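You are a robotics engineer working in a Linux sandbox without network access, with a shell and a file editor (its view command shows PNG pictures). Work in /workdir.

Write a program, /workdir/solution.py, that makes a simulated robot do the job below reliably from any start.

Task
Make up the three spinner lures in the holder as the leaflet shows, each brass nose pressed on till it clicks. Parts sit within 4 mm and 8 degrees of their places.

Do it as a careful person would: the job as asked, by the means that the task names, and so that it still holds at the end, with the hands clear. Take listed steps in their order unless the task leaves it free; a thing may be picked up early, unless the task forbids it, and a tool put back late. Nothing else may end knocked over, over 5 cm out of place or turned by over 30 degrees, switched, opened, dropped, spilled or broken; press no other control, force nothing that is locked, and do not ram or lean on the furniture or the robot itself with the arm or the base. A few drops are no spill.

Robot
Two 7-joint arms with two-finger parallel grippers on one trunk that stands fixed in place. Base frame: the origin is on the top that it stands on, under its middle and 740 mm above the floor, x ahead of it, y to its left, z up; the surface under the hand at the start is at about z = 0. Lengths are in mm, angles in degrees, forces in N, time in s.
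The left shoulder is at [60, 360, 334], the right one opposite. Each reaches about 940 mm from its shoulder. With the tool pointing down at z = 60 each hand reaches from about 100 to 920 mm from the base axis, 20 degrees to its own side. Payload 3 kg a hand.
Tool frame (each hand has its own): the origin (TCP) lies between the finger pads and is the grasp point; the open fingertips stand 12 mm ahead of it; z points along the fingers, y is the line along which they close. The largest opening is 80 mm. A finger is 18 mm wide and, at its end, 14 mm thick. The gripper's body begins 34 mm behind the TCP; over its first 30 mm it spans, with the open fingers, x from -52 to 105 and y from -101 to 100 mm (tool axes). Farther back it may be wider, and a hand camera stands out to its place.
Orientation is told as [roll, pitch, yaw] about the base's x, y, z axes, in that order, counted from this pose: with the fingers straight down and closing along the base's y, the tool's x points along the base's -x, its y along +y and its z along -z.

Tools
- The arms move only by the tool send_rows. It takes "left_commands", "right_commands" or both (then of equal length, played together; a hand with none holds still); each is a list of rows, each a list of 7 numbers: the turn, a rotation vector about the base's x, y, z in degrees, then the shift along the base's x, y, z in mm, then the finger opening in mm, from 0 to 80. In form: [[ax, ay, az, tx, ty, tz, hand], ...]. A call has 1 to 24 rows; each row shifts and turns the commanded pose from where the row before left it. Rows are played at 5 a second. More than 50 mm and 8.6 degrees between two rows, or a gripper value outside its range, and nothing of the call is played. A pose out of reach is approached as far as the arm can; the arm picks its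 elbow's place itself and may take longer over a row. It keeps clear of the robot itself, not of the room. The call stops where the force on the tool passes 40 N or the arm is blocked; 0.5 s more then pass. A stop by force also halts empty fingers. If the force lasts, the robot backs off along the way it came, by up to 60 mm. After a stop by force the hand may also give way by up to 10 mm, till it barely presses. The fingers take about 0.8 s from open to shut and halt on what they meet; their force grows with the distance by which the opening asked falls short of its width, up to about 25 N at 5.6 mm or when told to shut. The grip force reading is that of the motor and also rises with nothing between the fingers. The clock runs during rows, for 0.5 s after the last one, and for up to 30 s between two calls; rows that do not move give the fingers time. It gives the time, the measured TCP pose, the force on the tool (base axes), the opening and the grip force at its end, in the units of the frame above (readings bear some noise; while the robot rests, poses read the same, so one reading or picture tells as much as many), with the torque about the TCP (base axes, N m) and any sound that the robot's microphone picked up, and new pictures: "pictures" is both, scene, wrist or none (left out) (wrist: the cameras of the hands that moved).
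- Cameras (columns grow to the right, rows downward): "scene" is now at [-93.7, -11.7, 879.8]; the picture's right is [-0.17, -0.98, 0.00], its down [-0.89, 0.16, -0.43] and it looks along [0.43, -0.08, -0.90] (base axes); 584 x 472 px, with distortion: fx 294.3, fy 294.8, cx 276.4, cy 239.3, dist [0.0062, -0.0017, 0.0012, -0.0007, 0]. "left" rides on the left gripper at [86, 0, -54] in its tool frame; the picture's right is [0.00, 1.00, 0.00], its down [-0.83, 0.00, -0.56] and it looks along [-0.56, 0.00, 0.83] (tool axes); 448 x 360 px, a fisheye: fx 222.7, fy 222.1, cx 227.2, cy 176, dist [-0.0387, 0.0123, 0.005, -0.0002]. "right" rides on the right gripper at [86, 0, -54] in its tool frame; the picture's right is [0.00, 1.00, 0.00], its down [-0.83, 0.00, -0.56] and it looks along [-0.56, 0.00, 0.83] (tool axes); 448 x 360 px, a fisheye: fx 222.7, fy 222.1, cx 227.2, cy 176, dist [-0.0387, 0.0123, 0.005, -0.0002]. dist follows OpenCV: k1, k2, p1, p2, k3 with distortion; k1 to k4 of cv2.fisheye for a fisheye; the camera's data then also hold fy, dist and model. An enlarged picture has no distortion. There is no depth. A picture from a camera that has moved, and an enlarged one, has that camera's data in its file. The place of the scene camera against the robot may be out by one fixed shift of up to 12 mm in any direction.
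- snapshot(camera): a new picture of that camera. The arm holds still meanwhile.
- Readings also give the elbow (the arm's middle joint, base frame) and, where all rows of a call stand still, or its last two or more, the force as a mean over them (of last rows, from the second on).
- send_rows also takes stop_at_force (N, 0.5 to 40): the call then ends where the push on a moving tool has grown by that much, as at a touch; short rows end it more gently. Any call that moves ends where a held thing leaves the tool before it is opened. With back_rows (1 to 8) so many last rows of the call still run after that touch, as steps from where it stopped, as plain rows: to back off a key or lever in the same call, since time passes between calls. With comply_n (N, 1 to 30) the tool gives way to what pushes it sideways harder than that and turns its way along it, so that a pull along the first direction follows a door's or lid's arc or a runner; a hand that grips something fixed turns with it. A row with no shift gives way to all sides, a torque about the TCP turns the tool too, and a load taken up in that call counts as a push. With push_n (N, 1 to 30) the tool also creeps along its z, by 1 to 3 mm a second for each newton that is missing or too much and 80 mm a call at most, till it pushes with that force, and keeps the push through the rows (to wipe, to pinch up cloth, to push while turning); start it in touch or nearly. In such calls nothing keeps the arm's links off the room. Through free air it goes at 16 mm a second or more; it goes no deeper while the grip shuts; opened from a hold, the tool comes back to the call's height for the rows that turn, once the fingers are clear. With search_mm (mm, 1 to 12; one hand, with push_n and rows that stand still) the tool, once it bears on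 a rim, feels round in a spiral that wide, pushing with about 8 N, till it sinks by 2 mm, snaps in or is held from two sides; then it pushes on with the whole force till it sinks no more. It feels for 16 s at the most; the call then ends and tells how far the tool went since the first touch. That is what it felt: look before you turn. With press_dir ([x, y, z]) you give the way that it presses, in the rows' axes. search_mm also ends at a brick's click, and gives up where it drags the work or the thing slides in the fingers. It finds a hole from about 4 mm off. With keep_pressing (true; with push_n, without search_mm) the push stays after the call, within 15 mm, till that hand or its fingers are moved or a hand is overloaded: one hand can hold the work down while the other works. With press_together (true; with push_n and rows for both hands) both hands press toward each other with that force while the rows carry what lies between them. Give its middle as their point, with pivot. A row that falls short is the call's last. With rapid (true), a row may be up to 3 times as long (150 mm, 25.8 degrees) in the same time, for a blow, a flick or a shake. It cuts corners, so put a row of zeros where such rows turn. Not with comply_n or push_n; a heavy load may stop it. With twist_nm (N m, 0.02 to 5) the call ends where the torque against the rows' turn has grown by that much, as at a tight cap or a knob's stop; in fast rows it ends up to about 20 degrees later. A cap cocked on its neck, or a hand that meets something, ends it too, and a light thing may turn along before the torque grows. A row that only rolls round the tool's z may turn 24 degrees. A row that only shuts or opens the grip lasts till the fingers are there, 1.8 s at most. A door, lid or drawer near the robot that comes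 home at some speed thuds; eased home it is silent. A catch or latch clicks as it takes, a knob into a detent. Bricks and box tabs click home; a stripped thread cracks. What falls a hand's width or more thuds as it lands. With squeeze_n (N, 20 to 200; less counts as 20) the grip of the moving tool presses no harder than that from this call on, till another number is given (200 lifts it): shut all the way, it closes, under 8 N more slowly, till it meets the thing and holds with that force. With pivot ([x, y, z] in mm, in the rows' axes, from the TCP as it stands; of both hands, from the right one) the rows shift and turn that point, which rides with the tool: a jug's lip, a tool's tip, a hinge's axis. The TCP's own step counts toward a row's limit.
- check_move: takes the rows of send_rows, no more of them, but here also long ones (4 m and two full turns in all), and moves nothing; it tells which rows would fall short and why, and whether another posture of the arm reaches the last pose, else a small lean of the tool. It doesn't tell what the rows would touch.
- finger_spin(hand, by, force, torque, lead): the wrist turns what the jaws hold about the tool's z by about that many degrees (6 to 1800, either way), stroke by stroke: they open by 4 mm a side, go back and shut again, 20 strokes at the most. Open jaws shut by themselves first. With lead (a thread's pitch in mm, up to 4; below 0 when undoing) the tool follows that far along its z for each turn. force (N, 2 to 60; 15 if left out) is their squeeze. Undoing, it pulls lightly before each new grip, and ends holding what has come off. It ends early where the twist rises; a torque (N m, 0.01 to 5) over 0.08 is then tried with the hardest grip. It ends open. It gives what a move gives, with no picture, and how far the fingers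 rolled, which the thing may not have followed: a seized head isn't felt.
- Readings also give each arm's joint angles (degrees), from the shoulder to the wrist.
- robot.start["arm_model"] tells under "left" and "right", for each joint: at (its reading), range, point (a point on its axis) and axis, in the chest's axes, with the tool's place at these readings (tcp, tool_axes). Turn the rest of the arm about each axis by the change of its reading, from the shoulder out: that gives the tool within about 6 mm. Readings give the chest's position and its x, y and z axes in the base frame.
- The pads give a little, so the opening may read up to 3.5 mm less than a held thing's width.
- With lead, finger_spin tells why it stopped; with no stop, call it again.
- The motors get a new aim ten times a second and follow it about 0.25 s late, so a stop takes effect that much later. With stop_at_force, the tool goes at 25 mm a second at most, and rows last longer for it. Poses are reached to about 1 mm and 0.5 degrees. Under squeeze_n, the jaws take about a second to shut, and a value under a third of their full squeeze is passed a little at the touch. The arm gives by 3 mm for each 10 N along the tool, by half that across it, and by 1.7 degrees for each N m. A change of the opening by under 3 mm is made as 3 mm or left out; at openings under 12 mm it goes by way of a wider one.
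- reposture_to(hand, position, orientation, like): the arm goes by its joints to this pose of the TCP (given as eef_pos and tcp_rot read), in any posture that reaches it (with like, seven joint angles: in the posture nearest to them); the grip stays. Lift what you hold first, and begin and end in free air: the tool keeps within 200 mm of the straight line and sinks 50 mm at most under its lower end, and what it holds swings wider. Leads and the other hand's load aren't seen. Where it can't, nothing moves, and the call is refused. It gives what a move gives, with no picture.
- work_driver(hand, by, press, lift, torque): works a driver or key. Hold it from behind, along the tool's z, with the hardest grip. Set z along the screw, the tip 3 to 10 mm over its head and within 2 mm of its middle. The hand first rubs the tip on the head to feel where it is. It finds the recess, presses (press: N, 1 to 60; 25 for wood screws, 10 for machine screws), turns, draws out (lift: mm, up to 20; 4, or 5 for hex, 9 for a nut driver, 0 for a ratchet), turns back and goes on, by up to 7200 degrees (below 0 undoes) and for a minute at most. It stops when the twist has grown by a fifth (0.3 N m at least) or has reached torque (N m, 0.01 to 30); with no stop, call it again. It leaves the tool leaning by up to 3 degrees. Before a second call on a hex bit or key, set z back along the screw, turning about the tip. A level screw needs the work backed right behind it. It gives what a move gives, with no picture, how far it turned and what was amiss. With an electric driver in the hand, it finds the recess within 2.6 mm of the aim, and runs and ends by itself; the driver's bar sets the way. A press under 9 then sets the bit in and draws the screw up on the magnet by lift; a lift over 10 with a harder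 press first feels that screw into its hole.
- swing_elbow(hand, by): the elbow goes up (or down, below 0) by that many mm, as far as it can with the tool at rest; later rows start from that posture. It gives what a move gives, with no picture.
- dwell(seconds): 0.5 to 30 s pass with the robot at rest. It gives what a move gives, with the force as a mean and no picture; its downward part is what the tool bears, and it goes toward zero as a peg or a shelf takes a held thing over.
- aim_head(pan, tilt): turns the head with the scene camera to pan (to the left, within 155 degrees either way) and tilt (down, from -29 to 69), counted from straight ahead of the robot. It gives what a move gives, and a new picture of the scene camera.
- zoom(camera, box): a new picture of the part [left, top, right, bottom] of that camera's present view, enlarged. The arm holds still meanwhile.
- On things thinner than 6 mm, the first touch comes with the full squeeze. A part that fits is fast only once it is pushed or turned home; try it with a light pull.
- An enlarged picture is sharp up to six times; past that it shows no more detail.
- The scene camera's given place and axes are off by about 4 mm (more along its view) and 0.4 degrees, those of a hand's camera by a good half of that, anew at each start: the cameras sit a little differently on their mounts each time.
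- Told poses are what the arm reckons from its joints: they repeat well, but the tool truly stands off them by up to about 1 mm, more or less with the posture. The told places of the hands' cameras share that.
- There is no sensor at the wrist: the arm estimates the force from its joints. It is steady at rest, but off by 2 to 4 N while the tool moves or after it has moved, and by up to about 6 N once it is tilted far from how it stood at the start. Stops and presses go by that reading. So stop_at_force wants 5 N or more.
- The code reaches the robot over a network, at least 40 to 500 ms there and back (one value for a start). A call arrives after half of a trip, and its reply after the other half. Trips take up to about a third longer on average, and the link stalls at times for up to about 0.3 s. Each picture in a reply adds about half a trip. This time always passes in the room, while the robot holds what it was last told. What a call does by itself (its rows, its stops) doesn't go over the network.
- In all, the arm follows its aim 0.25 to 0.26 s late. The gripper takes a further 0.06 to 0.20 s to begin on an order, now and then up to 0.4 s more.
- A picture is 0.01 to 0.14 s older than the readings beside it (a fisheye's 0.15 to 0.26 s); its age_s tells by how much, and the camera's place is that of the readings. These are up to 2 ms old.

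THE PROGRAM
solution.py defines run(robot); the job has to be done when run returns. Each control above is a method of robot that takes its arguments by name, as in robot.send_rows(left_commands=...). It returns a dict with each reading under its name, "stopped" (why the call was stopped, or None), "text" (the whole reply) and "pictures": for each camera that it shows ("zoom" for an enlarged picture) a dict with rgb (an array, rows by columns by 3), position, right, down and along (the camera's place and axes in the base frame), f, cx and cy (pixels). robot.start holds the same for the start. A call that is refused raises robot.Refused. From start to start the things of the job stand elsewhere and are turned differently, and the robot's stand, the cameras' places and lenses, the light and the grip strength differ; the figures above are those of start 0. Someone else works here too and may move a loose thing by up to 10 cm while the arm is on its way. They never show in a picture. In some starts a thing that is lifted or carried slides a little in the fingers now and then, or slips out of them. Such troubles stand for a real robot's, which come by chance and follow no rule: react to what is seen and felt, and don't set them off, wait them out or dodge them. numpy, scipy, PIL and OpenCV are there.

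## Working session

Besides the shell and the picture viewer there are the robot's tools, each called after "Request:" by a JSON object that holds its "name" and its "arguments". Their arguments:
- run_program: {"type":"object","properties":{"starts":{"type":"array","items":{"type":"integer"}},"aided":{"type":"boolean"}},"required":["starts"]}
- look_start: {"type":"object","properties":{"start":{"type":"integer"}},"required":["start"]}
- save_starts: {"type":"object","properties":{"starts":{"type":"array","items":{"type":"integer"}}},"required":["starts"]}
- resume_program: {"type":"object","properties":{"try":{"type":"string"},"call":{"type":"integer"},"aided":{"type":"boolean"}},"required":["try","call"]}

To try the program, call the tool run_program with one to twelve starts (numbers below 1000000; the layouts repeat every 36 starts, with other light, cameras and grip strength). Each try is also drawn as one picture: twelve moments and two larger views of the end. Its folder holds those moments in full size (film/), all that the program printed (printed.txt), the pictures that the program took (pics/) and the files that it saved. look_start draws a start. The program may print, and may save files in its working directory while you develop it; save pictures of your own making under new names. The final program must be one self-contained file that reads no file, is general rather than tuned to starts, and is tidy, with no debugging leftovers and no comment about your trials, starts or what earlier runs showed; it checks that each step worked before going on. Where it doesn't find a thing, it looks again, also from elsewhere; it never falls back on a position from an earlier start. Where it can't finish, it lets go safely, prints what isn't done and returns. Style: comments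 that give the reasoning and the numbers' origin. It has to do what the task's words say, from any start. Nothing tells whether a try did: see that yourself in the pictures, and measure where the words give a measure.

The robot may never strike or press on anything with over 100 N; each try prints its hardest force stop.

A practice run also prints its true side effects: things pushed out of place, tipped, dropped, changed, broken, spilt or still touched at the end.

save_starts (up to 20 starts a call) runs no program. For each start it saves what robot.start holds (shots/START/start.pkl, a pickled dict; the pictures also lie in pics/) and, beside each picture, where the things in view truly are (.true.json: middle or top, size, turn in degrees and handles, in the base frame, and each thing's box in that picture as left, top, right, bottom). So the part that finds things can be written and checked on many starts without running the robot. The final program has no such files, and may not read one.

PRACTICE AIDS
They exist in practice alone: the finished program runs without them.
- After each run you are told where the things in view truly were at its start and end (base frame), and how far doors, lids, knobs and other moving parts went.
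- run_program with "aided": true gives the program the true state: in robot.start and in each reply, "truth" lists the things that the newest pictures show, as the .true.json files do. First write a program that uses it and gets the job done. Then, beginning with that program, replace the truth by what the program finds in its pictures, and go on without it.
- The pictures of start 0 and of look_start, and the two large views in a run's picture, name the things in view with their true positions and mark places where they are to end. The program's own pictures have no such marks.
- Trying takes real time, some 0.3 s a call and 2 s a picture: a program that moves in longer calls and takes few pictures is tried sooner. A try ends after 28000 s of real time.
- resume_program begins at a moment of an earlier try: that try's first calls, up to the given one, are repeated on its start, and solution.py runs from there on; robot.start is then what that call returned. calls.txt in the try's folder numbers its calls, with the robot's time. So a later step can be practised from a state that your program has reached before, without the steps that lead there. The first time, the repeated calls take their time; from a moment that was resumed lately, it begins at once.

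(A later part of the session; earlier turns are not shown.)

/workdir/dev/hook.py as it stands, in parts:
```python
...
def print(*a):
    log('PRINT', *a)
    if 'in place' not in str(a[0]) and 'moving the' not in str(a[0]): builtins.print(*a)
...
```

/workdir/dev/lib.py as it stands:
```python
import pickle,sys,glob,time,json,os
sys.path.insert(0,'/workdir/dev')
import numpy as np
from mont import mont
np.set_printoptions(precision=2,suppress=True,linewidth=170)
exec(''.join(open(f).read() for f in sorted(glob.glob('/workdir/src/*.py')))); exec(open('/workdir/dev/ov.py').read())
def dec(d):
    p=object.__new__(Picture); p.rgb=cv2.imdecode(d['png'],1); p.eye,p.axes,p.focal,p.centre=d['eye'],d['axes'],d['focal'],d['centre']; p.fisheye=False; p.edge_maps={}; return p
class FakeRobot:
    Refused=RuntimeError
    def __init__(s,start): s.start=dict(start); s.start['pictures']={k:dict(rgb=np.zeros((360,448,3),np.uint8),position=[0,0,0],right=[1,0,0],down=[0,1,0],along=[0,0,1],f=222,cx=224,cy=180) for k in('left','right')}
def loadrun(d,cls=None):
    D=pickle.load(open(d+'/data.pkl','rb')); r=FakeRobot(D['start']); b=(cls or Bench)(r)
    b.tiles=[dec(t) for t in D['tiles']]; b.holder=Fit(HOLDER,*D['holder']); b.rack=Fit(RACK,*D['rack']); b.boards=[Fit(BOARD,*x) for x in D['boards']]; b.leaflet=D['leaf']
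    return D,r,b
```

```bash
cd /workdir; cat src/k_job.py
```

```text
# ---------------------------------------------------------------------------------------------
# The job
# ---------------------------------------------------------------------------------------------

ATTEMPTS = 10  # for each part; shifting it counts as one

# Where to feel for the way in. A bore or a hole takes what is within 1 to 1.3 mm of its middle;
# pictures are least sure along the line of sight, which is the first coordinate here.
PECKS = [radius * heading(yaw) for radius, yaws in ((0, [0]), (1.6, (0, 180, 60, 240, 120, 300)), (3.2, (0, 180)),
                                                    (2.8, range(30, 360, 60)), (4.8, (0, 180))) for yaw in yaws]


class Job:
    def __init__(self, robot):
        self.scout = Scout(robot)
        self.bench = self.scout.bench
        self.grip = None  # while a part is held

    @property
    def arm(self):
        return self.scout.active

    # Choosing

    def obstacles_later(self, arm, part, but=None):
        """What will stand round a part once the bodies are in the holder, `but` for one lure."""
        bodies = [other for other in self.scout.parts if other.shape is BODY]
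        top = SEAT[NOSE] + 27 if part.shape is NOSE else WIRE_TIP
        lures = [lure for lure in self.scout.lures if lure is not but]
        return self.scout.obstacles(arm, [part, *bodies, *self.scout.placed()]) + [
            thing for lure in lures for thing in (post(lure.hole, 8, top), *self.blades(lure))]

    @staticmethod
    def blades(lure):
        return footprints(lure.parts[PROPELLER]) if PROPELLER in lure.parts else []

    def way_to_shift(self, part, arms, later=False):
        """The price and the best Grip or Drag for getting a part somewhere else, now or `later`."""
        then = {arm: self.obstacles_later(arm, part) for arm in arms}
        obstacles = then if later else {arm: self.scout.obstacles(arm, [part]) for arm in arms}
        found = sorted((grip for arm in arms for grip in takings(arm, part, obstacles[arm], rough=True)),
                       key=lambda grip: grip.pose.price)
        plans = [(grip.pose.price + least_set_down(grip), grip) for grip in distinct(found)]
        # Dragging is less sure than a fair grip, and stands nothing up.
        extra = 60 + AGAIN * (not stands(part))
        if best(plans)[0] > extra + 20 and not (part.shape is BODY and stands(part)):
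            plans += [(price + extra, drag) for arm in arms for price, drag in drags(arm, part, obstacles[arm], then[arm])]
        return best(plans)

    def choose(self, part, lure, arms, reluctance):
        """A Grip or Drag for the part, or None; and whether that takes it straight to the lure."""
        price, grip = best((grip.pose.price + pose.price, grip) for arm in arms for grip, pose in threadings(
            arm, takings(arm, part, self.scout.obstacles(arm, [part]), rough=False),
            lure, self.bench.holder, self.scout.obstacles(arm, lure.parts.values())))
        if price > reluctance:
            shifting_price, plan = self.way_to_shift(part, arms)
            if shifting_price + reluctance < price:
                return plan, False
        return grip, True

    def spots(self, part, next_arm):
        """Places on the bench and the boards to put a part on for `next_arm`, the best first."""
        spots = self.bench.spot(*np.meshgrid(np.arange(-60, 320, 15.0), np.arange(60, 760, 15.0))).reshape(-1, 3)
        for board in self.bench.boards:
            spots[beside(self.bench.outline(board), spots) < -25, 2] = BOARD_TOP
        room = roominess(self.obstacles_later(self.arm, part) + self.scout.obstacles(self.arm), spots)
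        cost = 100 * (1 - room) + 0.02 * level_distance(spots.T, self.arm.place)
        # An arm can turn and tilt its hand most freely at 350 to 530 from its base.
        for arm, weight in ((self.arm, 0.1), (next_arm, 0.25)):
            cost += weight * np.maximum(np.abs(level_distance(spots.T, arm.base) - 440) - 90, 0)
        chosen = []
        for index in np.argsort(cost):
            if len(chosen) < 6 and room[index] > 0.3 and all(level_distance(spots[index], spot) > 45 for spot in chosen):
                chosen.append(spots[index])
        return chosen

    def next_steps(self, arm, part):
        """The grips that would get a part further, each at the cost of all that follows from it."""
        if not stands(part):
            options = [replace(grip, cost=grip.cost + least_set_down(grip)) for grip in grips(part, rough=True)]
            return [grip for grip in options if grip.cost < AGAIN] or options
        lure = self.lure_for(part)
        options, costs = grips(part, rough=False), {}
        for grip, pose in threadings(arm, options, lure, self.bench.holder, self.obstacles_later(arm, part, but=lure)):
            costs[grip.likeness] = min(costs.get(grip.likeness, np.inf), pose.price)
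        return [replace(grip, cost=grip.cost + costs[grip.likeness]) for grip in options if grip.likeness in costs]

    def lure_for(self, part):
        lures = self.scout.lacking(part.shape) or self.scout.lures
        return min(lures, key=lambda lure: part.mismatch[PALETTE[part.shape][lure.mark]])

    def settings(self, spot, next_arm, steps):
        """Poses for putting the held part down on a spot, at a cost that includes the next step.

        `steps` keeps the grips for that step from one spot to the next.
        """
        arm, grip, found = self.arm, self.grip, []
        for tilt, offset, cost in set_downs(grip):
            moves = [(grip.opening, spot + turn(yaw * UP) @ offset, tool_axes(yaw, tilt), LIFT, cost) for yaw in YAWS]
            poses = [pose for pose in rated(arm, self.scout.obstacles(arm), moves) if np.isfinite(pose.cost)]
            landings = [landed(grip.held.carried(pose.place, pose.axes), spot[2]) for pose in poses]
            if poses:
                if tilt not in steps:
                    steps[tilt] = self.next_steps(next_arm, landings[0])
                moves = [step.taking(landing) for landing in landings for step in steps[tilt]]
                costs = [pose.price for pose in rated(next_arm, self.obstacles_later(next_arm, grip.held), moves)]
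                onward = np.reshape(costs, (len(poses), -1)).min(axis=1, initial=3 * AGAIN)
                found += [replace(pose, cost=pose.cost + more) for pose, more in zip(poses, onward)]
        return found

    # Handling

    def check_hold(self):
        if abs(self.arm.gap - self.grip.width) > min(2.5, 0.7 * self.grip.width):
            name = self.grip.held.shape.name
            if self.arm.gap > 0.6:
                raise Setback(f"the {name} has turned in the fingers")
            self.grip = None
            self.scout.clues.append(self.arm.place)
            raise Setback(f"the {name} is not in the fingers")

    def pick(self, part, grip):
        arm, pose = grip.pose.arm, grip.pose
        self.scout.go([pose])
        arm.set_fingers(grip.opening)
        down = (arm.move(pose.place + 8 * UP, pose.axes, step=5, touch=8) and arm.move(pose.place, step=2, touch=7))
        if down:
            arm.trim(pose.place)
            arm.set_fingers(0)
        if not down or abs(arm.gap - grip.width) > min(2.5, 0.7 * grip.width):
            pose.shun()
            message = f"the fingers closed to {arm.gap} mm" if down else "the hand met something"
            arm.set_fingers(grip.opening)
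            raise Setback(f"{message} in taking the {part.shape.name}")
        # Closing centres the part between the pads.
        held = part.seen_from(arm.place, arm.axes)
        self.grip = replace(grip, held=replace(held, place=held.place + [0, grip.held.middle[1] - held.middle[1], 0]))
        self.scout.parts.remove(part)
        arm.move(pose.place + LIFT * UP, step=10)
        self.check_hold()

    def let_go(self, z):
        """Open the fingers and rise to z. Returns where the part was left."""
        arm, grip, self.grip = self.arm, self.grip, None
        part = grip.held.carried(arm.place, arm.axes)
        arm.set_fingers(grip.opening)
        arm.move(at_height(arm.aim, z), step=10)
        return part

    def put_down(self):
        """Put the held part where it can best be taken from again, standing if it can, or else back."""
        scout, arm, grip = self.scout, self.arm, self.grip
        for lure in scout.lures:
            lure.doubtful = False
        back = replace(grip.pose, cost=10 * AGAIN)
        steps = {next_arm: {} for next_arm in (scout.arms[0], arm)}
        spots = [(rank, spot, next_arm) for next_arm in steps for rank, spot in enumerate(self.spots(grip.held, next_arm))]
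        poses = [back]
        for rank, spot, next_arm in sorted(spots, key=lambda entry: entry[0]):
            if min(pose.price for pose in poses) > least_set_down(grip) + 60 + 10 * rank:
                poses += self.settings(spot, next_arm, steps[next_arm])
        pose = scout.go(poses, grip.load)
        if arm.gap < 0.6:
            self.check_hold()
        if arm.move(pose.place + 12 * UP, pose.axes, step=5, touch=8):
            arm.move(pose.place, step=1.5, touch=5.5)
        part = self.let_go(pose.place[2] + LIFT)
        if pose.cost > 3 * AGAIN:
            # This leads nowhere, so the next try is to go differently.
            pose.shun()
            grip.pose.shun()
        scout.parts.append(part if pose is back else landed(part, self.bench.ground(part.middle)))

    def drag(self, part, drag):
        scout, arm, pose = self.scout, drag.pose.arm, drag.pose
        scout.go([pose])
        pose.shun()  # should the part stay where it is, the next try is to go differently
        arm.set_fingers(0)
        if not arm.move(pose.place + 5 * UP, pose.axes, step=5, touch=8):
            raise Setback(f"the hand met something over the {part.shape.name}")
        arm.trim(pose.place + 5 * UP)
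        if arm.move(arm.aim - 9 * UP, step=1, touch=5.5):
            raise Setback(f"the {part.shape.name} is not under the fingertips")
        # The arm gives by 0.3 mm for each newton, so this presses with about 4 N.
        arm.move(arm.aim - 1.2 * UP, loaded=True)
        arm.move(arm.aim + drag.shift, step=3, touch=14, loaded=True)
        arm.move(arm.place + LIFT * UP, step=5)
        scout.parts.remove(part)
        scout.parts.append(replace(part, place=part.place + at_height(arm.place - pose.place, 0)))

    def look_in_hand(self):
        """Measure how the part sits in the fingers now."""
        arm, held = self.arm, self.grip.held
        expected = held.carried(arm.place, arm.axes)
        pictures = [arm.look(expected.middle + 10 * UP * (held.shape is BODY), 45 if held.shape is BODY else 28)]

        def hidden(points, _):
            local = (points - arm.place) @ arm.axes
            return (np.abs(local[:, 1]) > arm.gap / 2 - 0.5) & (local[:, 2] < 14)

        # One view tells little along its line of sight; a part is likelier to have slid down than aside.
        frame = np.c_[np.cross(arm.axes[:, 1], UP), arm.axes[:, 1], UP]
        shifts = np.array(list(itertools.product([0], (-1, -0.5, 0, 0.5, 1), np.arange(-12, 6, 0.5)))) @ frame.T
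        sway = 0.7 if held.shape is BODY else 4
        guesses = [held.carried(arm.place, turn(k * 2.5 * sway * frame[:, 1]) @ arm.axes) for k in (0, -1, 1, -2, 2)]
        fits = [refine(guess, pictures, (0.4, 1.5, 3), (0.7, sway, 3), frame, hidden=hidden)
                for guess in (scan([guess], pictures, shifts, 0.5, hidden)[0] for guess in guesses)]
        fit = max(fits, key=lambda fit: fit.share + 0.08 * (fit is fits[0]))
        if fit.share > SURE:
            self.grip.held = fit.seen_from(arm.place, arm.axes)
        return self.grip.held.carried(arm.place, arm.axes)

    def find_entry(self, lure):
        """Measure the tip of the lure's wire or, while it has none, the middle of its hole."""
        if not lure.parts:
            hole = find_hole(lure.hole, self.arm.look_twice(lure.hole, 30, 20))
            return hole and hole.place
        body = lure.parts[BODY]
        bare = max([HOLDER_TOP + 10] + [fit.points[:, 2].max() + 1 for fit in lure.parts.values() if fit is not body])
        pictures = self.arm.look_twice(at_height(body.place, (bare + WIRE_TIP) / 2), (WIRE_TIP - bare) / 2 + 15, 20)
        body = find_standing([replace(body, place=at_height(body.place, SEAT[BODY]))], pictures, lambda points, _: points[:, 2] < bare, 5)
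        return body and body.place + 90 * body.axes[:, 2]

    def thread(self, lure):
        """Bring the held part onto the lure's wire, or a body into its hole, and let go."""
        scout, arm, grip = self.scout, self.arm, self.grip
        shape = grip.held.shape
        plans = threadings(arm, [grip], lure, self.bench.holder, scout.obstacles(arm, lure.parts.values()))
        pose = scout.go([pose for _, pose in plans], grip.load)
        hover = pose.place + pose.rise * UP
        release = grip.held.carried(pose.place, pose.axes).place[2]
        self.check_hold()
        lure.doubtful = True
        entry = self.find_entry(lure)
        arm.move(hover, pose.axes)
        self.check_hold()
        part = self.look_in_hand()
        if entry is None or part.tilt > 12:
            pose.shun()
            raise Setback("the way in is not to be seen" if entry is None else f"the {shape.name} has turned in the fingers")
        axes = turn(part.tilt * unit(np.cross(part.axes[:, 2], UP))) @ pose.axes if part.tilt > 3 else pose.axes
        mouth, sight = axes @ grip.held.place, turn((yaw_of(axes[:, 1]) - 90) * UP)
        arm.heard.clear()
        for peck in PECKS:
            above = entry + sight @ peck + 3.5 * UP - mouth
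            arm.move(above, axes, step=5)
            arm.trim(above)
            self.check_hold()
            if arm.move(arm.aim - 10 * UP, step=1, touch=5.5):
                break
            arm.move(at_height(arm.aim, above[2]), step=5)
        else:
            pose.shun()
            raise Setback(f"the {shape.name} does not go on")
        arm.move(at_height(arm.aim, release - mouth[2]), step=1 if shape is NOSE else 2, touch=7)
        if shape is NOSE:
            self.press(lure)
        self.check_seat(lure, self.let_go(max(hover[2], WIRE_TIP + 22) + 13 * (shape is NOSE)), close=True)
        lure.doubtful = False

    def press(self, lure):
        """Push down on the nose, a millimetre at a time, until it clicks.

        The arm gives by 0.3 mm for each newton, so ten steps come to about 30 N. The nose itself
        has 1.2 mm to go: more means that it slides in the fingers.
        """
        arm, start = self.arm, self.arm.place[2]
        for _ in range(10):
            if any("snap" in sound or "click" in sound for sound in arm.heard) or start - arm.place[2] > 3:
                break
            arm.move(arm.aim - UP, loaded=True)
        lure.clicked = any("snap" in sound or "click" in sound for sound in arm.heard)
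        arm.move(at_height(arm.aim, arm.place[2]), loaded=True)

    def press_with_fingertips(self, lure):
        """Press on the eye of a nose that the grip alone did not get home."""
        nose = lure.parts[NOSE]
        axes = [tool_axes(yaw) for yaw in YAWS]
        place = nose.place + (27 + 12) * UP
        pose = self.scout.go([pose for arm in self.scout.arms for pose in
                              arm.rate(self.scout.obstacles(arm, lure.parts.values()), [place] * len(axes), axes, 0, 15)])
        arm = pose.arm
        arm.set_fingers(0)
        arm.trim(place + 15 * UP)
        arm.heard.clear()
        if not arm.move(arm.aim - 20 * UP, step=1, touch=5.5):
            self.press(lure)
        arm.move(place + 20 * UP, step=10)
        arm.set_fingers(20)
        self.check_seat(lure, nose)

    def check_seat(self, lure, part, close=False):
        """See that the part sits on the lure: from where the hand is, if `close`, then from elsewhere."""
        shape, known = part.shape, part.shape in lure.parts
        guess = Fit(shape, at_height(lure.hole, SEAT[shape]), turn(yaw_of(part.axes[:, 0]) * UP))
        guesses = [guess.turned(yaw * UP) for yaw in (range(0, 180, 10) if shape is PROPELLER else [0])]
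        hidden = covered_by([self.bench.outline(self.bench.holder)], guess.place)
        middle, reach = (guess.place + 50 * UP, 50) if shape is BODY else (guess.middle, 34)
        lure.parts.setdefault(shape, guess)
        try:
            for here in (close, False):
                pictures = self.arm.look_twice(middle, reach, 20) if here else self.scout.glance(middle, reach, lure.parts[shape])[0]
                fit = find_standing(guesses, pictures, hidden, 4 + SEAT[shape] / 8, range(-4, 14), 1 if shape is BODY else 4)
                if fit:
                    break
        finally:
            if not known:
                del lure.parts[shape]
        if not fit:
            raise Setback(f"the {shape.name} is not to be seen on the {MARKS[lure.mark]} lure")
        lure.parts[shape] = fit
        if abs(fit.place[2] - SEAT[shape]) > 3.5:
            lure.trouble = f"its {shape.name} sits {fit.place[2] - SEAT[shape]:+.0f} mm off its height"

    def recover(self):
        """After a setback: get the hand clear, and put down what it still holds."""
        arm = self.arm
        try:
            if arm and arm.place[2] < 135:
                arm.move(arm.place + LIFT * UP, arm.axes, step=10)
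            if self.grip and arm.gap < 0.6:
                self.grip = None
            if self.grip:
                self.put_down()
        except Setback as setback:
            print(setback)

    # The steps

    def carry_out(self, part, plan):
        if isinstance(plan, Drag):
            self.drag(part, plan)
        else:
            self.pick(part, plan)
            self.put_down()

    def shift(self, part, plan):
        """Get a part out of the way."""
        part = self.scout.remeasure(part, plan.pose)
        _, plan = self.way_to_shift(part, [plan.pose.arm])
        if plan is None:
            raise Setback(f"no room to take the {part.shape.name}")
        self.carry_out(part, plan)
        self.scout.remeasure(self.scout.parts[-1])

    def clear_holder(self):
        """Move away the parts that the wires would make hard to get at."""
        scout, left = self.scout, []
        for _ in range(ATTEMPTS):
            if scout.missing():
                self.attempt(scout.search_near)
            parts = [part for part in scout.parts if part.shape is not BODY and part not in left
                     and beside(self.bench.outline(self.bench.holder), part.middle) < 110]
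            for part in parts:
                later, _ = self.way_to_shift(part, scout.arms, later=True)
                now, plan = self.way_to_shift(part, scout.arms) if later > 45 else (np.inf, None)
                if now + 20 < later:
                    print(f"moving the {part.colour} {part.shape.name} away from the holder")
                    self.attempt(self.shift, part, plan)
                    break
                left.append(part)
            else:
                return

    def make_room(self, part):
        for other in sorted(self.scout.parts, key=lambda other: level_distance(other.middle, part.middle)):
            if other is not part and level_distance(other.middle, part.middle) < 110:
                _, plan = self.way_to_shift(other, self.scout.arms)
                if plan:
                    return self.shift(other, plan)
        raise Setback(f"no room to take the {part.colour} {part.shape.name}")

    def advance(self, shape, lure, attempt):
        """Do the next thing toward getting such a part onto the lure."""
        scout = self.scout
        if shape in lure.parts:
            return self.press_with_fingertips(lure)
        if lure.doubtful:
            # A part that left the fingers over the lure may have found its own way.
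            lure.doubtful = False
            return self.check_seat(lure, Fit(shape, lure.hole, self.bench.holder.axes))
        part, reluctance = scout.find(shape, lure), 70 + 25 * attempt
        plan, _ = self.choose(part, lure, scout.arms, reluctance)
        if plan is None:
            return self.make_room(part)
        part = scout.remeasure(part, plan.pose)
        if part not in scout.choices(shape, lure):
            return
        plan, direct = self.choose(part, lure, [plan.pose.arm], reluctance)
        if plan and direct:
            self.pick(part, plan)
            self.thread(lure)
        elif plan:
            self.carry_out(part, plan)

    def attempt(self, action, *arguments):
        """Run a step. Returns what went wrong, if anything."""
        try:
            if self.grip:
                self.put_down()
            action(*arguments)
        except Setback as setback:
            print(setback)
            self.recover()
            return setback

    def do(self):
        scout = self.scout
        for step in (scout.set_up, scout.take_stock, scout.correct_head, self.clear_holder):
            if all(self.attempt(step) for _ in range(3)) and not scout.lures:
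                return
        for (shape, _, colours), lure in itertools.product(LEAFLET, scout.lures):
            setbacks = []
            for attempt in itertools.count():
                if lure.trouble or shape in lure.parts and (lure.clicked or shape is not NOSE):
                    break
                if attempt == ATTEMPTS or sum(isinstance(setback, Hopeless) for setback in setbacks) == 2:
                    lure.trouble = str(setbacks[-1]) if setbacks else f"its {shape.name} could not be fitted"
                else:
                    setbacks += filter(None, [self.attempt(self.advance, shape, lure, attempt)])
            if not lure.trouble:
                print(f"{MARKS[lure.mark]} lure: {colours[lure.mark]} {shape.name} in place")


def run(robot):
    job = Job(robot)
    job.do()
    job.attempt(job.scout.park)
    for lure in job.scout.lures:
        print(f"The {MARKS[lure.mark]} lure is " + (f"not done: {lure.trouble}." if lure.trouble else "done."))
    if not job.scout.lures:
        print("No lure is done: the holder could not be measured.")
```

```bash
cd /workdir; cat dev/hook.py; cat dev/ed.py dev/lg.sh dev/st.py; ls runs/024_start55 runs/024_start55/pics
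```

```text
# ======================= development hooks (not part of the final program) =======================
import pickle, time, builtins, traceback
np.set_printoptions(precision=2, suppress=True, linewidth=200)
CAP = 1500; LOG = open('log.txt', 'w'); STATE = dict(n=0, t=0, truth={}, img=0); SAVE = []
def log(*a): LOG.write('[%d %.0fs] ' % (STATE['n'], STATE['t']) + ' '.join(map(str, a)) + '\n'); LOG.flush()
def print(*a):
    log('PRINT', *a)
    if 'in place' not in str(a[0]) and 'moving the' not in str(a[0]): builtins.print(*a)
def enc(p): return dict(png=cv2.imencode('.png', p.rgb)[1], eye=p.eye, axes=p.axes, focal=p.focal, centre=p.centre)
class Spy:
    def __init__(s, robot): s.r = robot; s.start = robot.start; s.Refused = robot.Refused
    def __getattr__(s, k):
        def f(**kw):
            if STATE['n'] > CAP: raise SystemExit('call cap')
            r = getattr(s.r, k)(**kw); STATE['n'] += 1; STATE['t'] = r.get('t', STATE['t'])
            if r.get('truth') is not None and r.get('pictures'): STATE['truth'] = r['truth']
            if r.get('stopped'): log('   stopped:', r['stopped'][:90], [(sd, r[sd + '_eef_pos'], r[sd + '_contact_force']) for sd in ('left', 'right') if sd + '_commands' in kw or kw.get('hand') == sd])
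            if r.get('heard'): log('   heard:', r['heard'])
            return r
        return f
def near_truth(fit):
    T = [t for t in STATE['truth'] or [] if fit.shape.name.split()[-1] in t['name'] and 'board' not in t['name']]
    c = fit.place + fit.axes[:, 2] * fit.shape.points[:, 2].max() / 2
    if not T: return None
    t = min(T, key=lambda t: np.linalg.norm(t['centre'] - c)); return t['name'], c - t['centre'], t['tilt']
def desc(fit):
    if fit is None: return 'None'
    return '%s %s share %.2f at %s tilt %.1f yaw %.0f | %s' % (fit.colour if fit.mismatch else '', fit.shape.name, fit.share, fit.place, fit.tilt, yaw_of(fit.axes[:, 0]), near_truth(fit))
def pdesc(p): return '%s cost %.0f room %.1f yaw %.0f tilt %.0f at %s q %s' % (p.arm.side, p.cost, p.room, yaw_of(p.axes[:, 1]) - 90, np.degrees(np.arctan2(p.axes[2, 0], -p.axes[2, 2])), p.place, np.round(p.posture))
import collections; RECENT = collections.deque(maxlen=2)
def keep(kind, fit, count, **more):
    SAVE.append(dict(kind=kind, n=STATE['n'], pics=[enc(p) for p in list(RECENT)[-count:]], truth=STATE['truth'],
                     fit=fit and (fit.shape.name, fit.place, fit.axes, fit.share), **more))
def wrap(owner, name, before=None, after=None):
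    old = getattr(owner, name) if owner else globals()[name]
    def f(*a, **k):
        t = time.process_time()
        if before: before(*a, **k)
        r = old(*a, **k)
        if after: after(r, time.process_time() - t, *a, **k)
        return r
    setattr(owner, name, f) if owner else globals().__setitem__(name, f)
wrap(Arm, 'look', after=lambda r, t, *a, **k: RECENT.append(r))
wrap(Scout, 'calibrate', after=lambda r, t, s, arm: log('calibrated', arm.side, len(r), arm.camera_error, s.bench.holder.place, '%.0fs' % t))
wrap(Scout, 'correct_head', after=lambda r, t, s: log('head', s.bench.camera_error, len(s.sightings), 'rack', s.bench.rack.place, 'boards', [b.place for b in s.bench.boards]))
wrap(Scout, 'read_marks', after=lambda r, t, s, p: log('lures', [(l.mark, l.hole) for l in s.lures]))
wrap(Scout, 'survey', before=lambda s: log('SURVEY')); wrap(Scout, 'sweep', before=lambda s, p: log('SWEEP', len(p)))
wrap(Scout, 'inspect', after=lambda r, t, s, place, *a, **k: (log(' inspect', s.active.side, 'nw', np.round([place @ s.bench.inward, place @ s.bench.along]), desc(r), '%.0fs' % t), keep('inspect', r, 2, place=place)))
wrap(Job, 'choose', after=lambda r, t, *a: log(' choose', r[1], r[0] and (getattr(r[0], 'opening', 'DRAG'), pdesc(r[0].pose)), '%.0fs' % t))
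wrap(Job, 'pick', before=lambda s, part, g: log(' pick', part.shape.name, g.opening, pdesc(g.pose)), after=lambda r, t, s, *a: log('  gap', s.arm.gap, 'held', s.grip.held.place))
_held = {}
wrap(Job, 'look_in_hand', before=lambda s: _held.update(h=s.grip.held),
     after=lambda r, t, s: (log('  in hand', desc(r), 'moved', s.grip.held.middle - _held['h'].middle, 'gap', s.arm.gap, 'fitted' if s.grip.held is not _held['h'] else 'NOFIT'),
                            keep('hand', r, 1, held=(_held['h'].place, _held['h'].axes), tool=(s.arm.place, s.arm.axes), gap=s.arm.gap)))
wrap(Job, 'find_entry', after=lambda r, t, s, lure: (log('  entry', None if r is None else r - lure.hole, s.arm.side, np.round(s.arm.posture), 'tilt %.0f' % np.degrees(np.arctan2(s.arm.axes[2, 0], -s.arm.axes[2, 2]))), keep('entry', None, 2, entry=r, hole=lure.hole, stack=len(lure.parts))))
wrap(None, 'find_standing', after=lambda r, t, g, *a, **k: (log('   upright', desc(r)), keep('upright', r, 2, guess=(g[0].shape.name, g[0].place, g[0].axes))) if len(a) > 3 else log('   up share', r and round(r.share, 2)))
wrap(Job, 'let_go', before=lambda s, z: log('  let go at', s.arm.place, 'F', s.arm.force, 'gap', s.arm.gap, 'tilt %.0f' % np.degrees(np.arctan2(s.arm.axes[2, 0], -s.arm.axes[2, 2])), 'part', s.grip.held.carried(s.arm.place, s.arm.axes).place, 'tilt %.0f' % s.grip.held.carried(s.arm.place, s.arm.axes).tilt))
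wrap(Job, 'press', after=lambda r, t, s, lure: log('  pressed', lure.clicked, s.arm.place))
wrap(Job, 'drag', before=lambda s, part, d: log(' drag', desc(part), 'by', d.shift, pdesc(d.pose)), after=lambda r, t, s, *a: log('  dragged to', s.scout.parts[-1].middle))
_move = Arm.move
def _m(s, place, axes=None, step=30.0, touch=None, loaded=False):
    r = _move(s, place, axes, step, touch, loaded)
    if loaded: log('    loaded aim', s.aim, 'at', s.place, 'F', s.force, 'gap', s.gap)
    return r
Arm.move = _m
_run = run
def run(robot):
    try: _run(Spy(robot))
    except SystemExit: log('CAP'); builtins.print('CAP')
    except Exception: log(traceback.format_exc()); raise
    finally: pickle.dump(SAVE, open('save.pkl', 'wb')); log('cpu %.0f' % time.process_time(), 'MB', __import__('resource').getrusage(0).ru_maxrss // 1000)

_travel = Arm.travel
def _t(s, obstacles, goal, load=()):
    try: _travel(s, obstacles, goal, load)
    except Setback as e: log('   travel:', e, np.round(s.posture), np.round(goal)); raise
Arm.travel = _t
def sub(p,*pairs):
    p='/workdir/src/'+p; s=open(p).read()
    for a,b in pairs:
        assert s.count(a)==1,(p,a,s.count(a)); s=s.replace(a,b)
    open(p,'w').write(s)
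def between(p,a,b,new):
    p='/workdir/src/'+p; s=open(p).read(); i=s.index(a); j=s.index(b,i) if b else len(s); open(p,'w').write(s[:i]+new+s[j:])
#!/bin/sh
# usage: lg.sh RUN lo hi
awk -v lo=$2 -v hi=$3 '{n=substr($1,2)+0; if(n>=lo && n<=hi) print}' /workdir/runs/$1/log.txt | sed 's/share //; s/stopped in row/row/; s/ ([a-z]* hand): the force on the tool changed.*\[(/ [(/; s/array(//g; s/  */ /g; s/\[ /[/g; s/\.0* / /g' | cut -c1-${4:-190}
import re,glob,sys,numpy as np
np.set_printoptions(precision=1,suppress=True,linewidth=170)
def vec(s): return np.array([float(x) for x in re.findall(r'-?\d+\.?\d*(?:e-?\d+)?',s)])
rows=[]
for f in sorted(glob.glob('runs/%s/log.txt'%sys.argv[1])):
    L=open(f).read().split('\n'); holes=None; cur=None
    for l in L:
        if ' lures [' in l: holes=[vec(x) for x in re.findall(r'array\((\[.*?\])\)',l)]
        if '  entry' in l and 'None' not in l:
            m=re.search(r'entry (\[.*?\]) (\w+) (\[.*?\]) tilt (-?\d+)',l); cur=dict(run=f[5:17],n=l.split()[0][1:],e=vec(m[1]),arm=m[2],q=vec(m[3]),tilt=int(m[4]),stops=[])
        elif cur and 'in hand' in l:
            cur['name']=l.split('in hand')[1].split('share')[0].strip(); cur['moved']=vec(re.search(r'moved (\[.*?\])',l)[1]); cur['at']=vec(re.search(r' at (\[.*?\])',l)[1]); cur['pt']=float(re.search(r'tilt (\S+)',l)[1])
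        elif cur and 'stopped' in l: cur['stops'].append(vec(l.split("', [")[1])[:3])
        elif cur and 'let go' in l and 'at' in cur:
            p=vec(re.search(r'part (\[.*?\])',l)[1]); t=vec(re.search(r'let go at (\[.*?\])',l)[1]); h=min(holes,key=lambda h:np.linalg.norm(h[:2]-p[:2])); d=(p-h-cur['e'])[:2]
            hi=[s for s in cur['stops'] if s[2]-t[2]>8]
            print(cur['run'],cur['n'].rjust(4),cur['name'].ljust(18),cur['arm'].ljust(5),'tilt%4d'%cur['tilt'],'pt %.0f'%cur['pt'],'entry',cur['e'][:2],'moved',cur['moved'],'letgo-entry',d,'%.1f'%np.linalg.norm(d),'pecks',len(hi),[((s-t)[:2]+d).round(1).tolist() for s in hi]); cur=None
runs/024_start55:
calls.txt
film
film.png
pics
printed.txt
solution.py

runs/024_start55/pics:
000_left.json
000_left.png
000_right.json
000_right.png
000_scene.json
000_scene.png
014_left.json
014_left.png
015_zoom.json
015_zoom.png
016_scene.json
016_scene.png
017_zoom.json
017_zoom.png
```

```bash
cd /workdir; cat dev/sim.py dev/reach.py; cat runs/024_start55/printed.txt | head -40
```

```text
# kinematic stand-in for the robot: checks the planning on the shown layouts and on random ones
exec(open('/workdir/dev/lib.py').read())
import copy, builtins, traceback
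W={**pickle.load(open('/workdir/dev/world0.pkl','rb')),**pickle.load(open('/workdir/dev/world1.pkl','rb'))}
DIRS=sorted(W,key=lambda s:s[-3:]); SH={s.name:s for s in SEAT}
try: LITE=pickle.load(open('/workdir/dev/lite.pkl','rb'))
except FileNotFoundError:
    LITE={}
    for d in DIRS:
        D=pickle.load(open('/workdir/'+d+'/data.pkl','rb')); LITE[d]=dict(start={k:v for k,v in D['start'].items() if k!='pictures'},leaf=D['leaf'])
    pickle.dump(LITE,open('/workdir/dev/lite.pkl','wb'))
VERB=int(os.environ.get('V',0))
def say(*a):
    if VERB: builtins.print('[%d]'%R.calls,*a,flush=True)
def print(*a):
    say('PRINT',*a)
    if 'in place' not in str(a[0]) and 'is done' not in str(a[0]): R.notes.append(str(a[0]))
def tinted(f,c): return replace(f,mismatch={k:0. if k==c else 1. for k in PALETTE[f.shape]},share=.9,length=50)
class Sim(FakeRobot):
    def __init__(s,d,seed):
        super().__init__(LITE[d]['start']); s.d=d; s.calls=s.pics=s.picks=0; s.notes=[]; s.held=None; s.rng=np.random.default_rng(seed); s.seed=seed
        s.k={a:Kinematics(s.start,a) for a in('left','right')}; s.q={a:np.array(s.start[a+'_joint angles'],float) for a in s.k}; s.gap={a:80. for a in s.k}; s.on=[]; s.heard=None; s.worst=0
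    def populate(s,job):
        b=job.bench; w=W[s.d]; b.leaflet=LITE[s.d]['leaf']
        b.holder,b.rack,*b.boards=[Fit(sh,*x) for sh,x in zip((HOLDER,RACK,BOARD,BOARD),w['big'])]; s.job=job
        parts=[Fit(SH[n],p,a) for n,p,a,m,_ in w['parts'] if s.seed==0 or n=='body']; s.parts=parts
        for sh in SEAT:
            while sum(p.shape is sh for p in parts)<3: parts.append(s.scatter(sh))
            for p,c in zip([p for p in parts if p.shape is sh],s.rng.permutation(PALETTE[sh])): p.__dict__.update(tinted(p,c).__dict__)
    def scatter(s,sh,near=None,spread=100):
        b=s.job.bench
        while True:
            X=b.spot(s.rng.uniform(-65,310),s.rng.uniform(20,790)) if near is None else at_height(near+s.rng.uniform(-spread,spread,3),0)
            lying=sh is NOSE or s.rng.random()<(.04 if near is None else .5)
            f=Fit(sh,X,turn(s.rng.uniform(0,360)*UP)@turn([0,90*lying,0] if sh is not PROPELLER else [90*lying,0,0])); f=replace(f,place=f.place-f.points[:,2].min()*UP)
            things=b.obstacles()+[t for p in s.parts+s.on for t in footprints(p)]
            for bd in b.boards:
                if beside(b.outline(bd),f.points).max()<-2: f=replace(f,place=f.place+12*UP); things.remove(b.outline(bd))
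            if min(beside(t,f.points).min()-(30 if t[-1]>120 else 0) for t in things)>(4 if near is None else 1) and level_distance(X,b.spot(-212,297))>155: return f
    def reply(s):
        s.calls+=1; out={'stopped':None,'heard':s.heard}; s.heard=None
        for a,k in s.k.items():
            p,A,_,_=k.forward(s.q[a][None]); out.update({a+'_eef_pos':p[0],a+'_tcp_rot':Rotation.from_matrix(A[0]@FINGERS_DOWN).as_euler('xyz',degrees=True),a+'_joint angles':s.q[a],a+'_contact_force':np.zeros(3),a+'_finger_gap':s.gap[a]})
        if s.calls>2500: raise SystemExit
        return out
    def check(s,a,qs,what):
        if s.job.bench.holder is None or not s.job.scout.lures: return
        p,A,_,_=s.k[a].forward(qs); things=s.job.bench.obstacles()+[t for f in s.parts+s.on if what=='travel' or level_distance(f.middle,p[-1])>45 and level_distance(f.middle,p[0])>45 for t in footprints(f)]
        c=clearance(things,*hand_balls(p,A,s.gap[a])).min()
        if c<-1.5: s.notes.append('HIT %s %.0f at call %d'%(what,c,s.calls)); say(s.notes[-1])
    def reposture_to(s,hand,position,orientation,like):
        s.check(hand,np.linspace(s.q[hand],like,5),'travel'); s.q[hand]=np.array(like); s.slip(hand); return s.reply()
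    def slip(s,a):
        if s.held and s.rng.random()<SLIP:
            p=s.k[a].forward(s.q[a][None])[0][0]
            if s.held.shape is not BODY: f=s.scatter(s.held.shape,p,60); s.parts.append(tinted(f,s.held.colour)); s.held=None; s.gap[a]=0; s.notes.append('slip')
    def send_rows(s,stop_at_force=None,**kw):
        (key,rows),=kw.items(); a=key[:-9]; rows=np.array(rows); k=s.k[a]; (p,),(A,),_,_=k.forward(s.q[a][None]); q0=s.q[a]
        if np.abs(rows[:,:6]).max()>0:
            for r in rows: p=p+r[3:6]; A=turn(r[:3])@A
            q,_=k.refine(p[None],A[None],q0[None]); s.q[a]=q[0]; s.check(a,np.linspace(q0,q[0],4),'rows')
            if s.held and s.held.shape is NOSE and abs(s.held.carried(p,A).place[2]-82)<1.5: s.heard='snap'
        o=rows[-1,6]
        if o==0 and s.gap[a]>0 and not s.held:
            f=min(s.parts,key=lambda f:level_distance(f.middle,p),default=None); s.gap[a]=0
            if f and s.want and f.shape is s.want.held.shape and np.linalg.norm(f.seen_from(p,A).middle-s.want.held.middle)<4: s.parts.remove(f); s.held=replace(s.want.held,mismatch=f.mismatch); s.gap[a]=s.want.width-.4; s.picks+=1
        elif o>0:
            s.gap[a]=o
            if s.held:
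                f=s.held.carried(p,A); s.held=None; l=[l for l in s.job.scout.lures if level_distance(l.hole,f.place)<3]
                if l: s.on.append(replace(f,place=at_height(l[0].hole,SEAT[f.shape])))
                else:
                    s.parts.append(landed(f,s.job.bench.ground(f.middle)))
        return s.reply()
def look(s,place,reach): R.calls+=1; R.pics+=1; return None
Arm.look=look
def set_up(s):
    R.populate(R.job); b=s.bench
    for a in s.arms: R.q[a.side]=a.home.copy(); R.gap[a.side]=30.; a.read(R.reply()); a.aim,a.aim_axes,a.opening=a.place,a.axes,30.; a.mount=np.array([86,0,-54.]),np.eye(3)
    s.unsure=[block(b.rack.place,yaw_of(b.rack.axes[:,0]),104,0,96,20)]
    s.lures=[Lure(k,b.holder.place+b.holder.axes@[(k-1)*60,0,24]) for k in range(3)]; R.calls+=60
Scout.set_up=set_up; Scout.correct_head=lambda s:None; Bench.photograph=lambda s:None; Bench.map=lambda s:None; Bench.uncorrected=lambda s,p:p
Bench.blobs=lambda s,p,st:[(.5,at_height(f.middle,8)) for f in R.parts if not(f.shape is BODY and f.tilt<20)]
def recognise(pictures,place,shapes,obstacles,reach=14):
    c=[f for f in R.parts if f.shape in shapes and level_distance(f.middle,place)<reach]; return replace(min(c,key=lambda f:level_distance(f.middle,place))) if c else None
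def find_standing(guesses,pictures,hidden,reach,heights=(0,),sway=1):
    c=[f for f in R.parts+R.on if f.shape is guesses[0].shape and level_distance(f.place,guesses[0].place)<reach]; return replace(c[0]) if c else None
def find_hole(place,pictures): return Fit(HOLE,place,np.eye(3))
Job.look_in_hand=lambda s:(look(0,0,0),s.grip.held.carried(s.arm.place,s.arm.axes))[1]
def pdesc(p): return '%s cost %.0f room %.1f yaw %.0f tilt %.0f nw %s q %s' % (p.arm.side, p.cost, p.room, yaw_of(p.axes[:, 1]) - 90, np.degrees(np.arctan2(p.axes[2, 0], -p.axes[2, 2])), nw(p.place), np.round(p.posture))
def nw(p): return np.round([p@R.job.bench.inward,p@R.job.bench.along]).astype(int)
_pick=Job.pick
def pick(s,part,grip):
    R.want=grip; say('pick',part.shape.name,'tilt %.0f'%part.tilt,nw(part.middle),'open %.0f'%grip.opening,pdesc(grip.pose))
    if grip.pose.cost>60: R.notes.append('dear %s %s %.0f r%.1f'%(part.shape.name,nw(part.middle),grip.pose.cost,grip.pose.room))
    _pick(s,part,grip)
Job.pick=pick
_drag=Job.drag
def drag(s,part,d):
    R.want=None; say('drag',part.shape.name,nw(part.middle),'by',nw(d.shift),pdesc(d.pose)); R.notes.append('drag %s %s %.0f r%.1f'%(part.shape.name,nw(part.middle),d.pose.cost,d.pose.room))
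    s.scout.go([d.pose]); d.pose.shun(); s.arm.set_fingers(0); s.arm.move(d.pose.place,d.pose.axes); s.arm.move(d.pose.place+d.shift); s.arm.move(s.arm.aim+40*UP)
    f=min(R.parts,key=lambda f:level_distance(f.middle,part.middle)); f.place=f.place+d.shift; f.place[2]+=s.bench.ground(f.middle)-f.points[:,2].min(); s.scout.parts.remove(part); s.scout.parts.append(replace(f))
Job.drag=drag
_go=Scout.go
def go(s,poses,load=()):
    p=_go(s,poses,load)
    if load: say('  to',pdesc(p))
    return p
Scout.go=go
SLIP=float(os.environ.get('SLIP',0))
def one(i,seed):
    global R
    R=Sim(DIRS[i],seed); t=time.process_time(); job=R.job=Job(R)
    try: job.do(); job.attempt(job.scout.park)
    except SystemExit: R.notes.append('CAP')
    except Exception: traceback.print_exc()
    from collections import Counter
    builtins.print(i,seed,'OK ' if len(R.on)==15 else 'FAIL','calls',R.calls,'pics',R.pics,'picks',R.picks,'cpu %.0f'%(time.process_time()-t),'MB %.0f'%(__import__('resource').getrusage(0).ru_maxrss/1e3),'|','; '.join('%s%s'%(k,' x%d'%v if v>1 else '') for k,v in Counter(R.notes).items()),flush=True)
    return job
if __name__=='__main__':
    for a in sys.argv[1:]:
        i,seed=a.split(':')
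        for i in (range(*map(int,i.split('-'))) if '-' in i else [int(i)]): one(i,int(seed))
# which parts near the holder / mast can be gripped at all
exec(open('/workdir/dev/sim.py').read().split("if __name__")[0])
def setup(i,stage):
    global R
    R=Sim(DIRS[i],0); job=R.job=Job(R); sc=job.scout; sc.set_up(); sc.unsure=[]
    sc.parts=[p for p in R.parts if p.shape is BODY] if stage==0 else []
    for l in sc.lures:
        for sh in list(SEAT)[:stage]: l.parts[sh]=Fit(sh,at_height(l.hole,SEAT[sh]),job.bench.holder.axes)
    return job
def sample(job,rng,zone):
    b=job.bench
    while True:
        sh=[BIG_BEAD,SMALL_BEAD,PROPELLER,NOSE][rng.integers(4)]; lying=sh is NOSE or rng.random()<.15
        X=b.holder.place+b.holder.axes@[rng.uniform(-100,100),rng.uniform(-55,55),0] if zone=='H' else rng.uniform(55,130)*heading(yaw_of(b.inward+b.along)+rng.uniform(-60,60))
        f=Fit(sh,X,turn(rng.uniform(0,360)*UP)@turn([0,90*lying,0] if sh is not PROPELLER else [90*lying,0,0])); f=replace(f,place=f.place-f.points[:,2].min()*UP)
        things=b.obstacles()
        if zone=='M': things=[t for t in things if t[-1] not in(105,70)]+[post((0,0),50,45)]
        if min(beside(t,f.points).min() for t in things)>1: return f
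if __name__=='__main__':
    i,stage,zone,n=int(sys.argv[1]),int(sys.argv[2]),sys.argv[3],int(sys.argv[4]); job=setup(i,stage); rng=np.random.default_rng(i); sc=job.scout; H=job.bench.holder; prices=[]
    for k in range(n):
        f=sample(job,rng,zone); t=time.process_time()
        found=sorted((g for a in sc.arms for g in takings(a,f,sc.obstacles(a),True)),key=lambda g:g.pose.price); g=found and found[0]; prices.append(g.pose.price if g else 999)
        h=f.seen_from(H.place,H.axes) if zone=='H' else f
        if prices[-1]>90: builtins.print(f.shape.name,np.round(h.middle[:2]),'r%.0f'%np.hypot(*f.middle[:2])*(zone=='M'),'tilt %.0f dir %.0f'%(f.tilt,yaw_of(h.axes[:,0 if f.shape is PROPELLER else 2])%360),len(found),g and ('open %.0f own %.0f '%(g.opening,g.cost)+pdesc(g.pose).split(' nw')[0]),'%.1fs'%(time.process_time()-t))
    builtins.print(np.sort(prices).round())
[None, None, None, None, None, None, None, None]
[None, None, None, None, None, None, None, None]
[None, None, None, None, None, None, 20, 21]
```

```bash
cd /workdir; cat > /tmp/m.py <<'E'
from PIL import Image
ims=[Image.open('runs/024_start55/pics/'+n).convert('RGB') for n in ('014_left.png','015_zoom.png','017_zoom.png')]
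print([i.size for i in ims])
W=sum(i.size[0] for i in ims); H=max(i.size[1] for i in ims)
o=Image.new('RGB',(W,H)); x=0
for i in ims: o.paste(i,(x,0)); x+=i.size[0]
o.save('v/m.png')
E
rm -f v/m.png; python /tmp/m.py; cat runs/024_start55/pics/015_zoom.json; tail -30 runs/024_start55/solution.py
```

```text
[(448, 360), (448, 448), (448, 448)]
{"position": [263.4, 94.4, 144.6], "right": [0.3421, -0.9396, 0.0022], "down": [-0.4956, -0.1785, 0.85], "along": [-0.7983, -0.2919, -0.5268], "f": 582.1, "cx": 221.0, "cy": 57.6, "age_s": 0.19}        reply = self.robot.zoom(camera=self.side, box=self.camera.corrected(self.camera_error).box_round(place, reach))
        picture = Picture(reply["pictures"]["zoom"])
        picture.eye, picture.axes = self.camera.eye, self.camera.axes
        return picture.corrected(self.camera_error)

    def look_twice(self, place, reach, spread):
        """Two such pictures, from `spread` to either side of the present pose."""
        middle, pictures = self.aim, []
        for side in (-spread, spread):
            self.move(middle + side * self.aim_axes[:, 1])
            pictures.append(self.look(place, reach))
        return pictures


def run(robot):
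    L=Arm(robot,'left',[32,-42,0,135,0,87,0],np.array([300,100,250.])); Rr=Arm(robot,'right',[-60,-10,0,125,0,65,0],np.array([480,-300,250.]))
    obst=[post((0,0),52,70),block((-15,0),0,160,42,105,6),post((0,0),22,1200),post((60,360),95,420),post((60,-360),95,420),block((450,-150),0,500,600,100),block((650,0),-45,500,250,270),block((100,0),0,400,500,20)]
    for a in (L,Rr):
        a.move(at_height(a.place,400),step=45); a.set_fingers(30); a.travel(obst,a.home)
    for arm,places in ((L,[(150,150,-135),(30,170,-100),(170,60,-160)]),):
        for x,y,yaw in places:
            opts=arm.rate(obst,[(x,y,z) for z in (60,80) for t in (40,30,20)],[tool_axes(yaw+180,t) for z in (60,80) for t in (40,30,20)],30)+arm.rate(obst,[(x,y,z) for z in (130,150) for t in (-24,)],[tool_axes(yaw,t) for z in (130,150) for t in (-24,)],30)
            print([round(p.cost) if np.isfinite(p.cost) else None for p in opts])
            for group in (opts[:6],opts[6:]):
                p=min(group,key=lambda p:p.cost)
                if np.isfinite(p.cost):
                    try: arm.travel(obst,p.posture); robot.snapshot(camera='left'); arm.look(np.array([10,0,55.]),95)
                    except Setback as e: print(e)
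    r=robot.aim_head(pan=30,tilt=62); arm.look(np.array([10,0,55.]),95)
    L.travel(obst,L.home)
```

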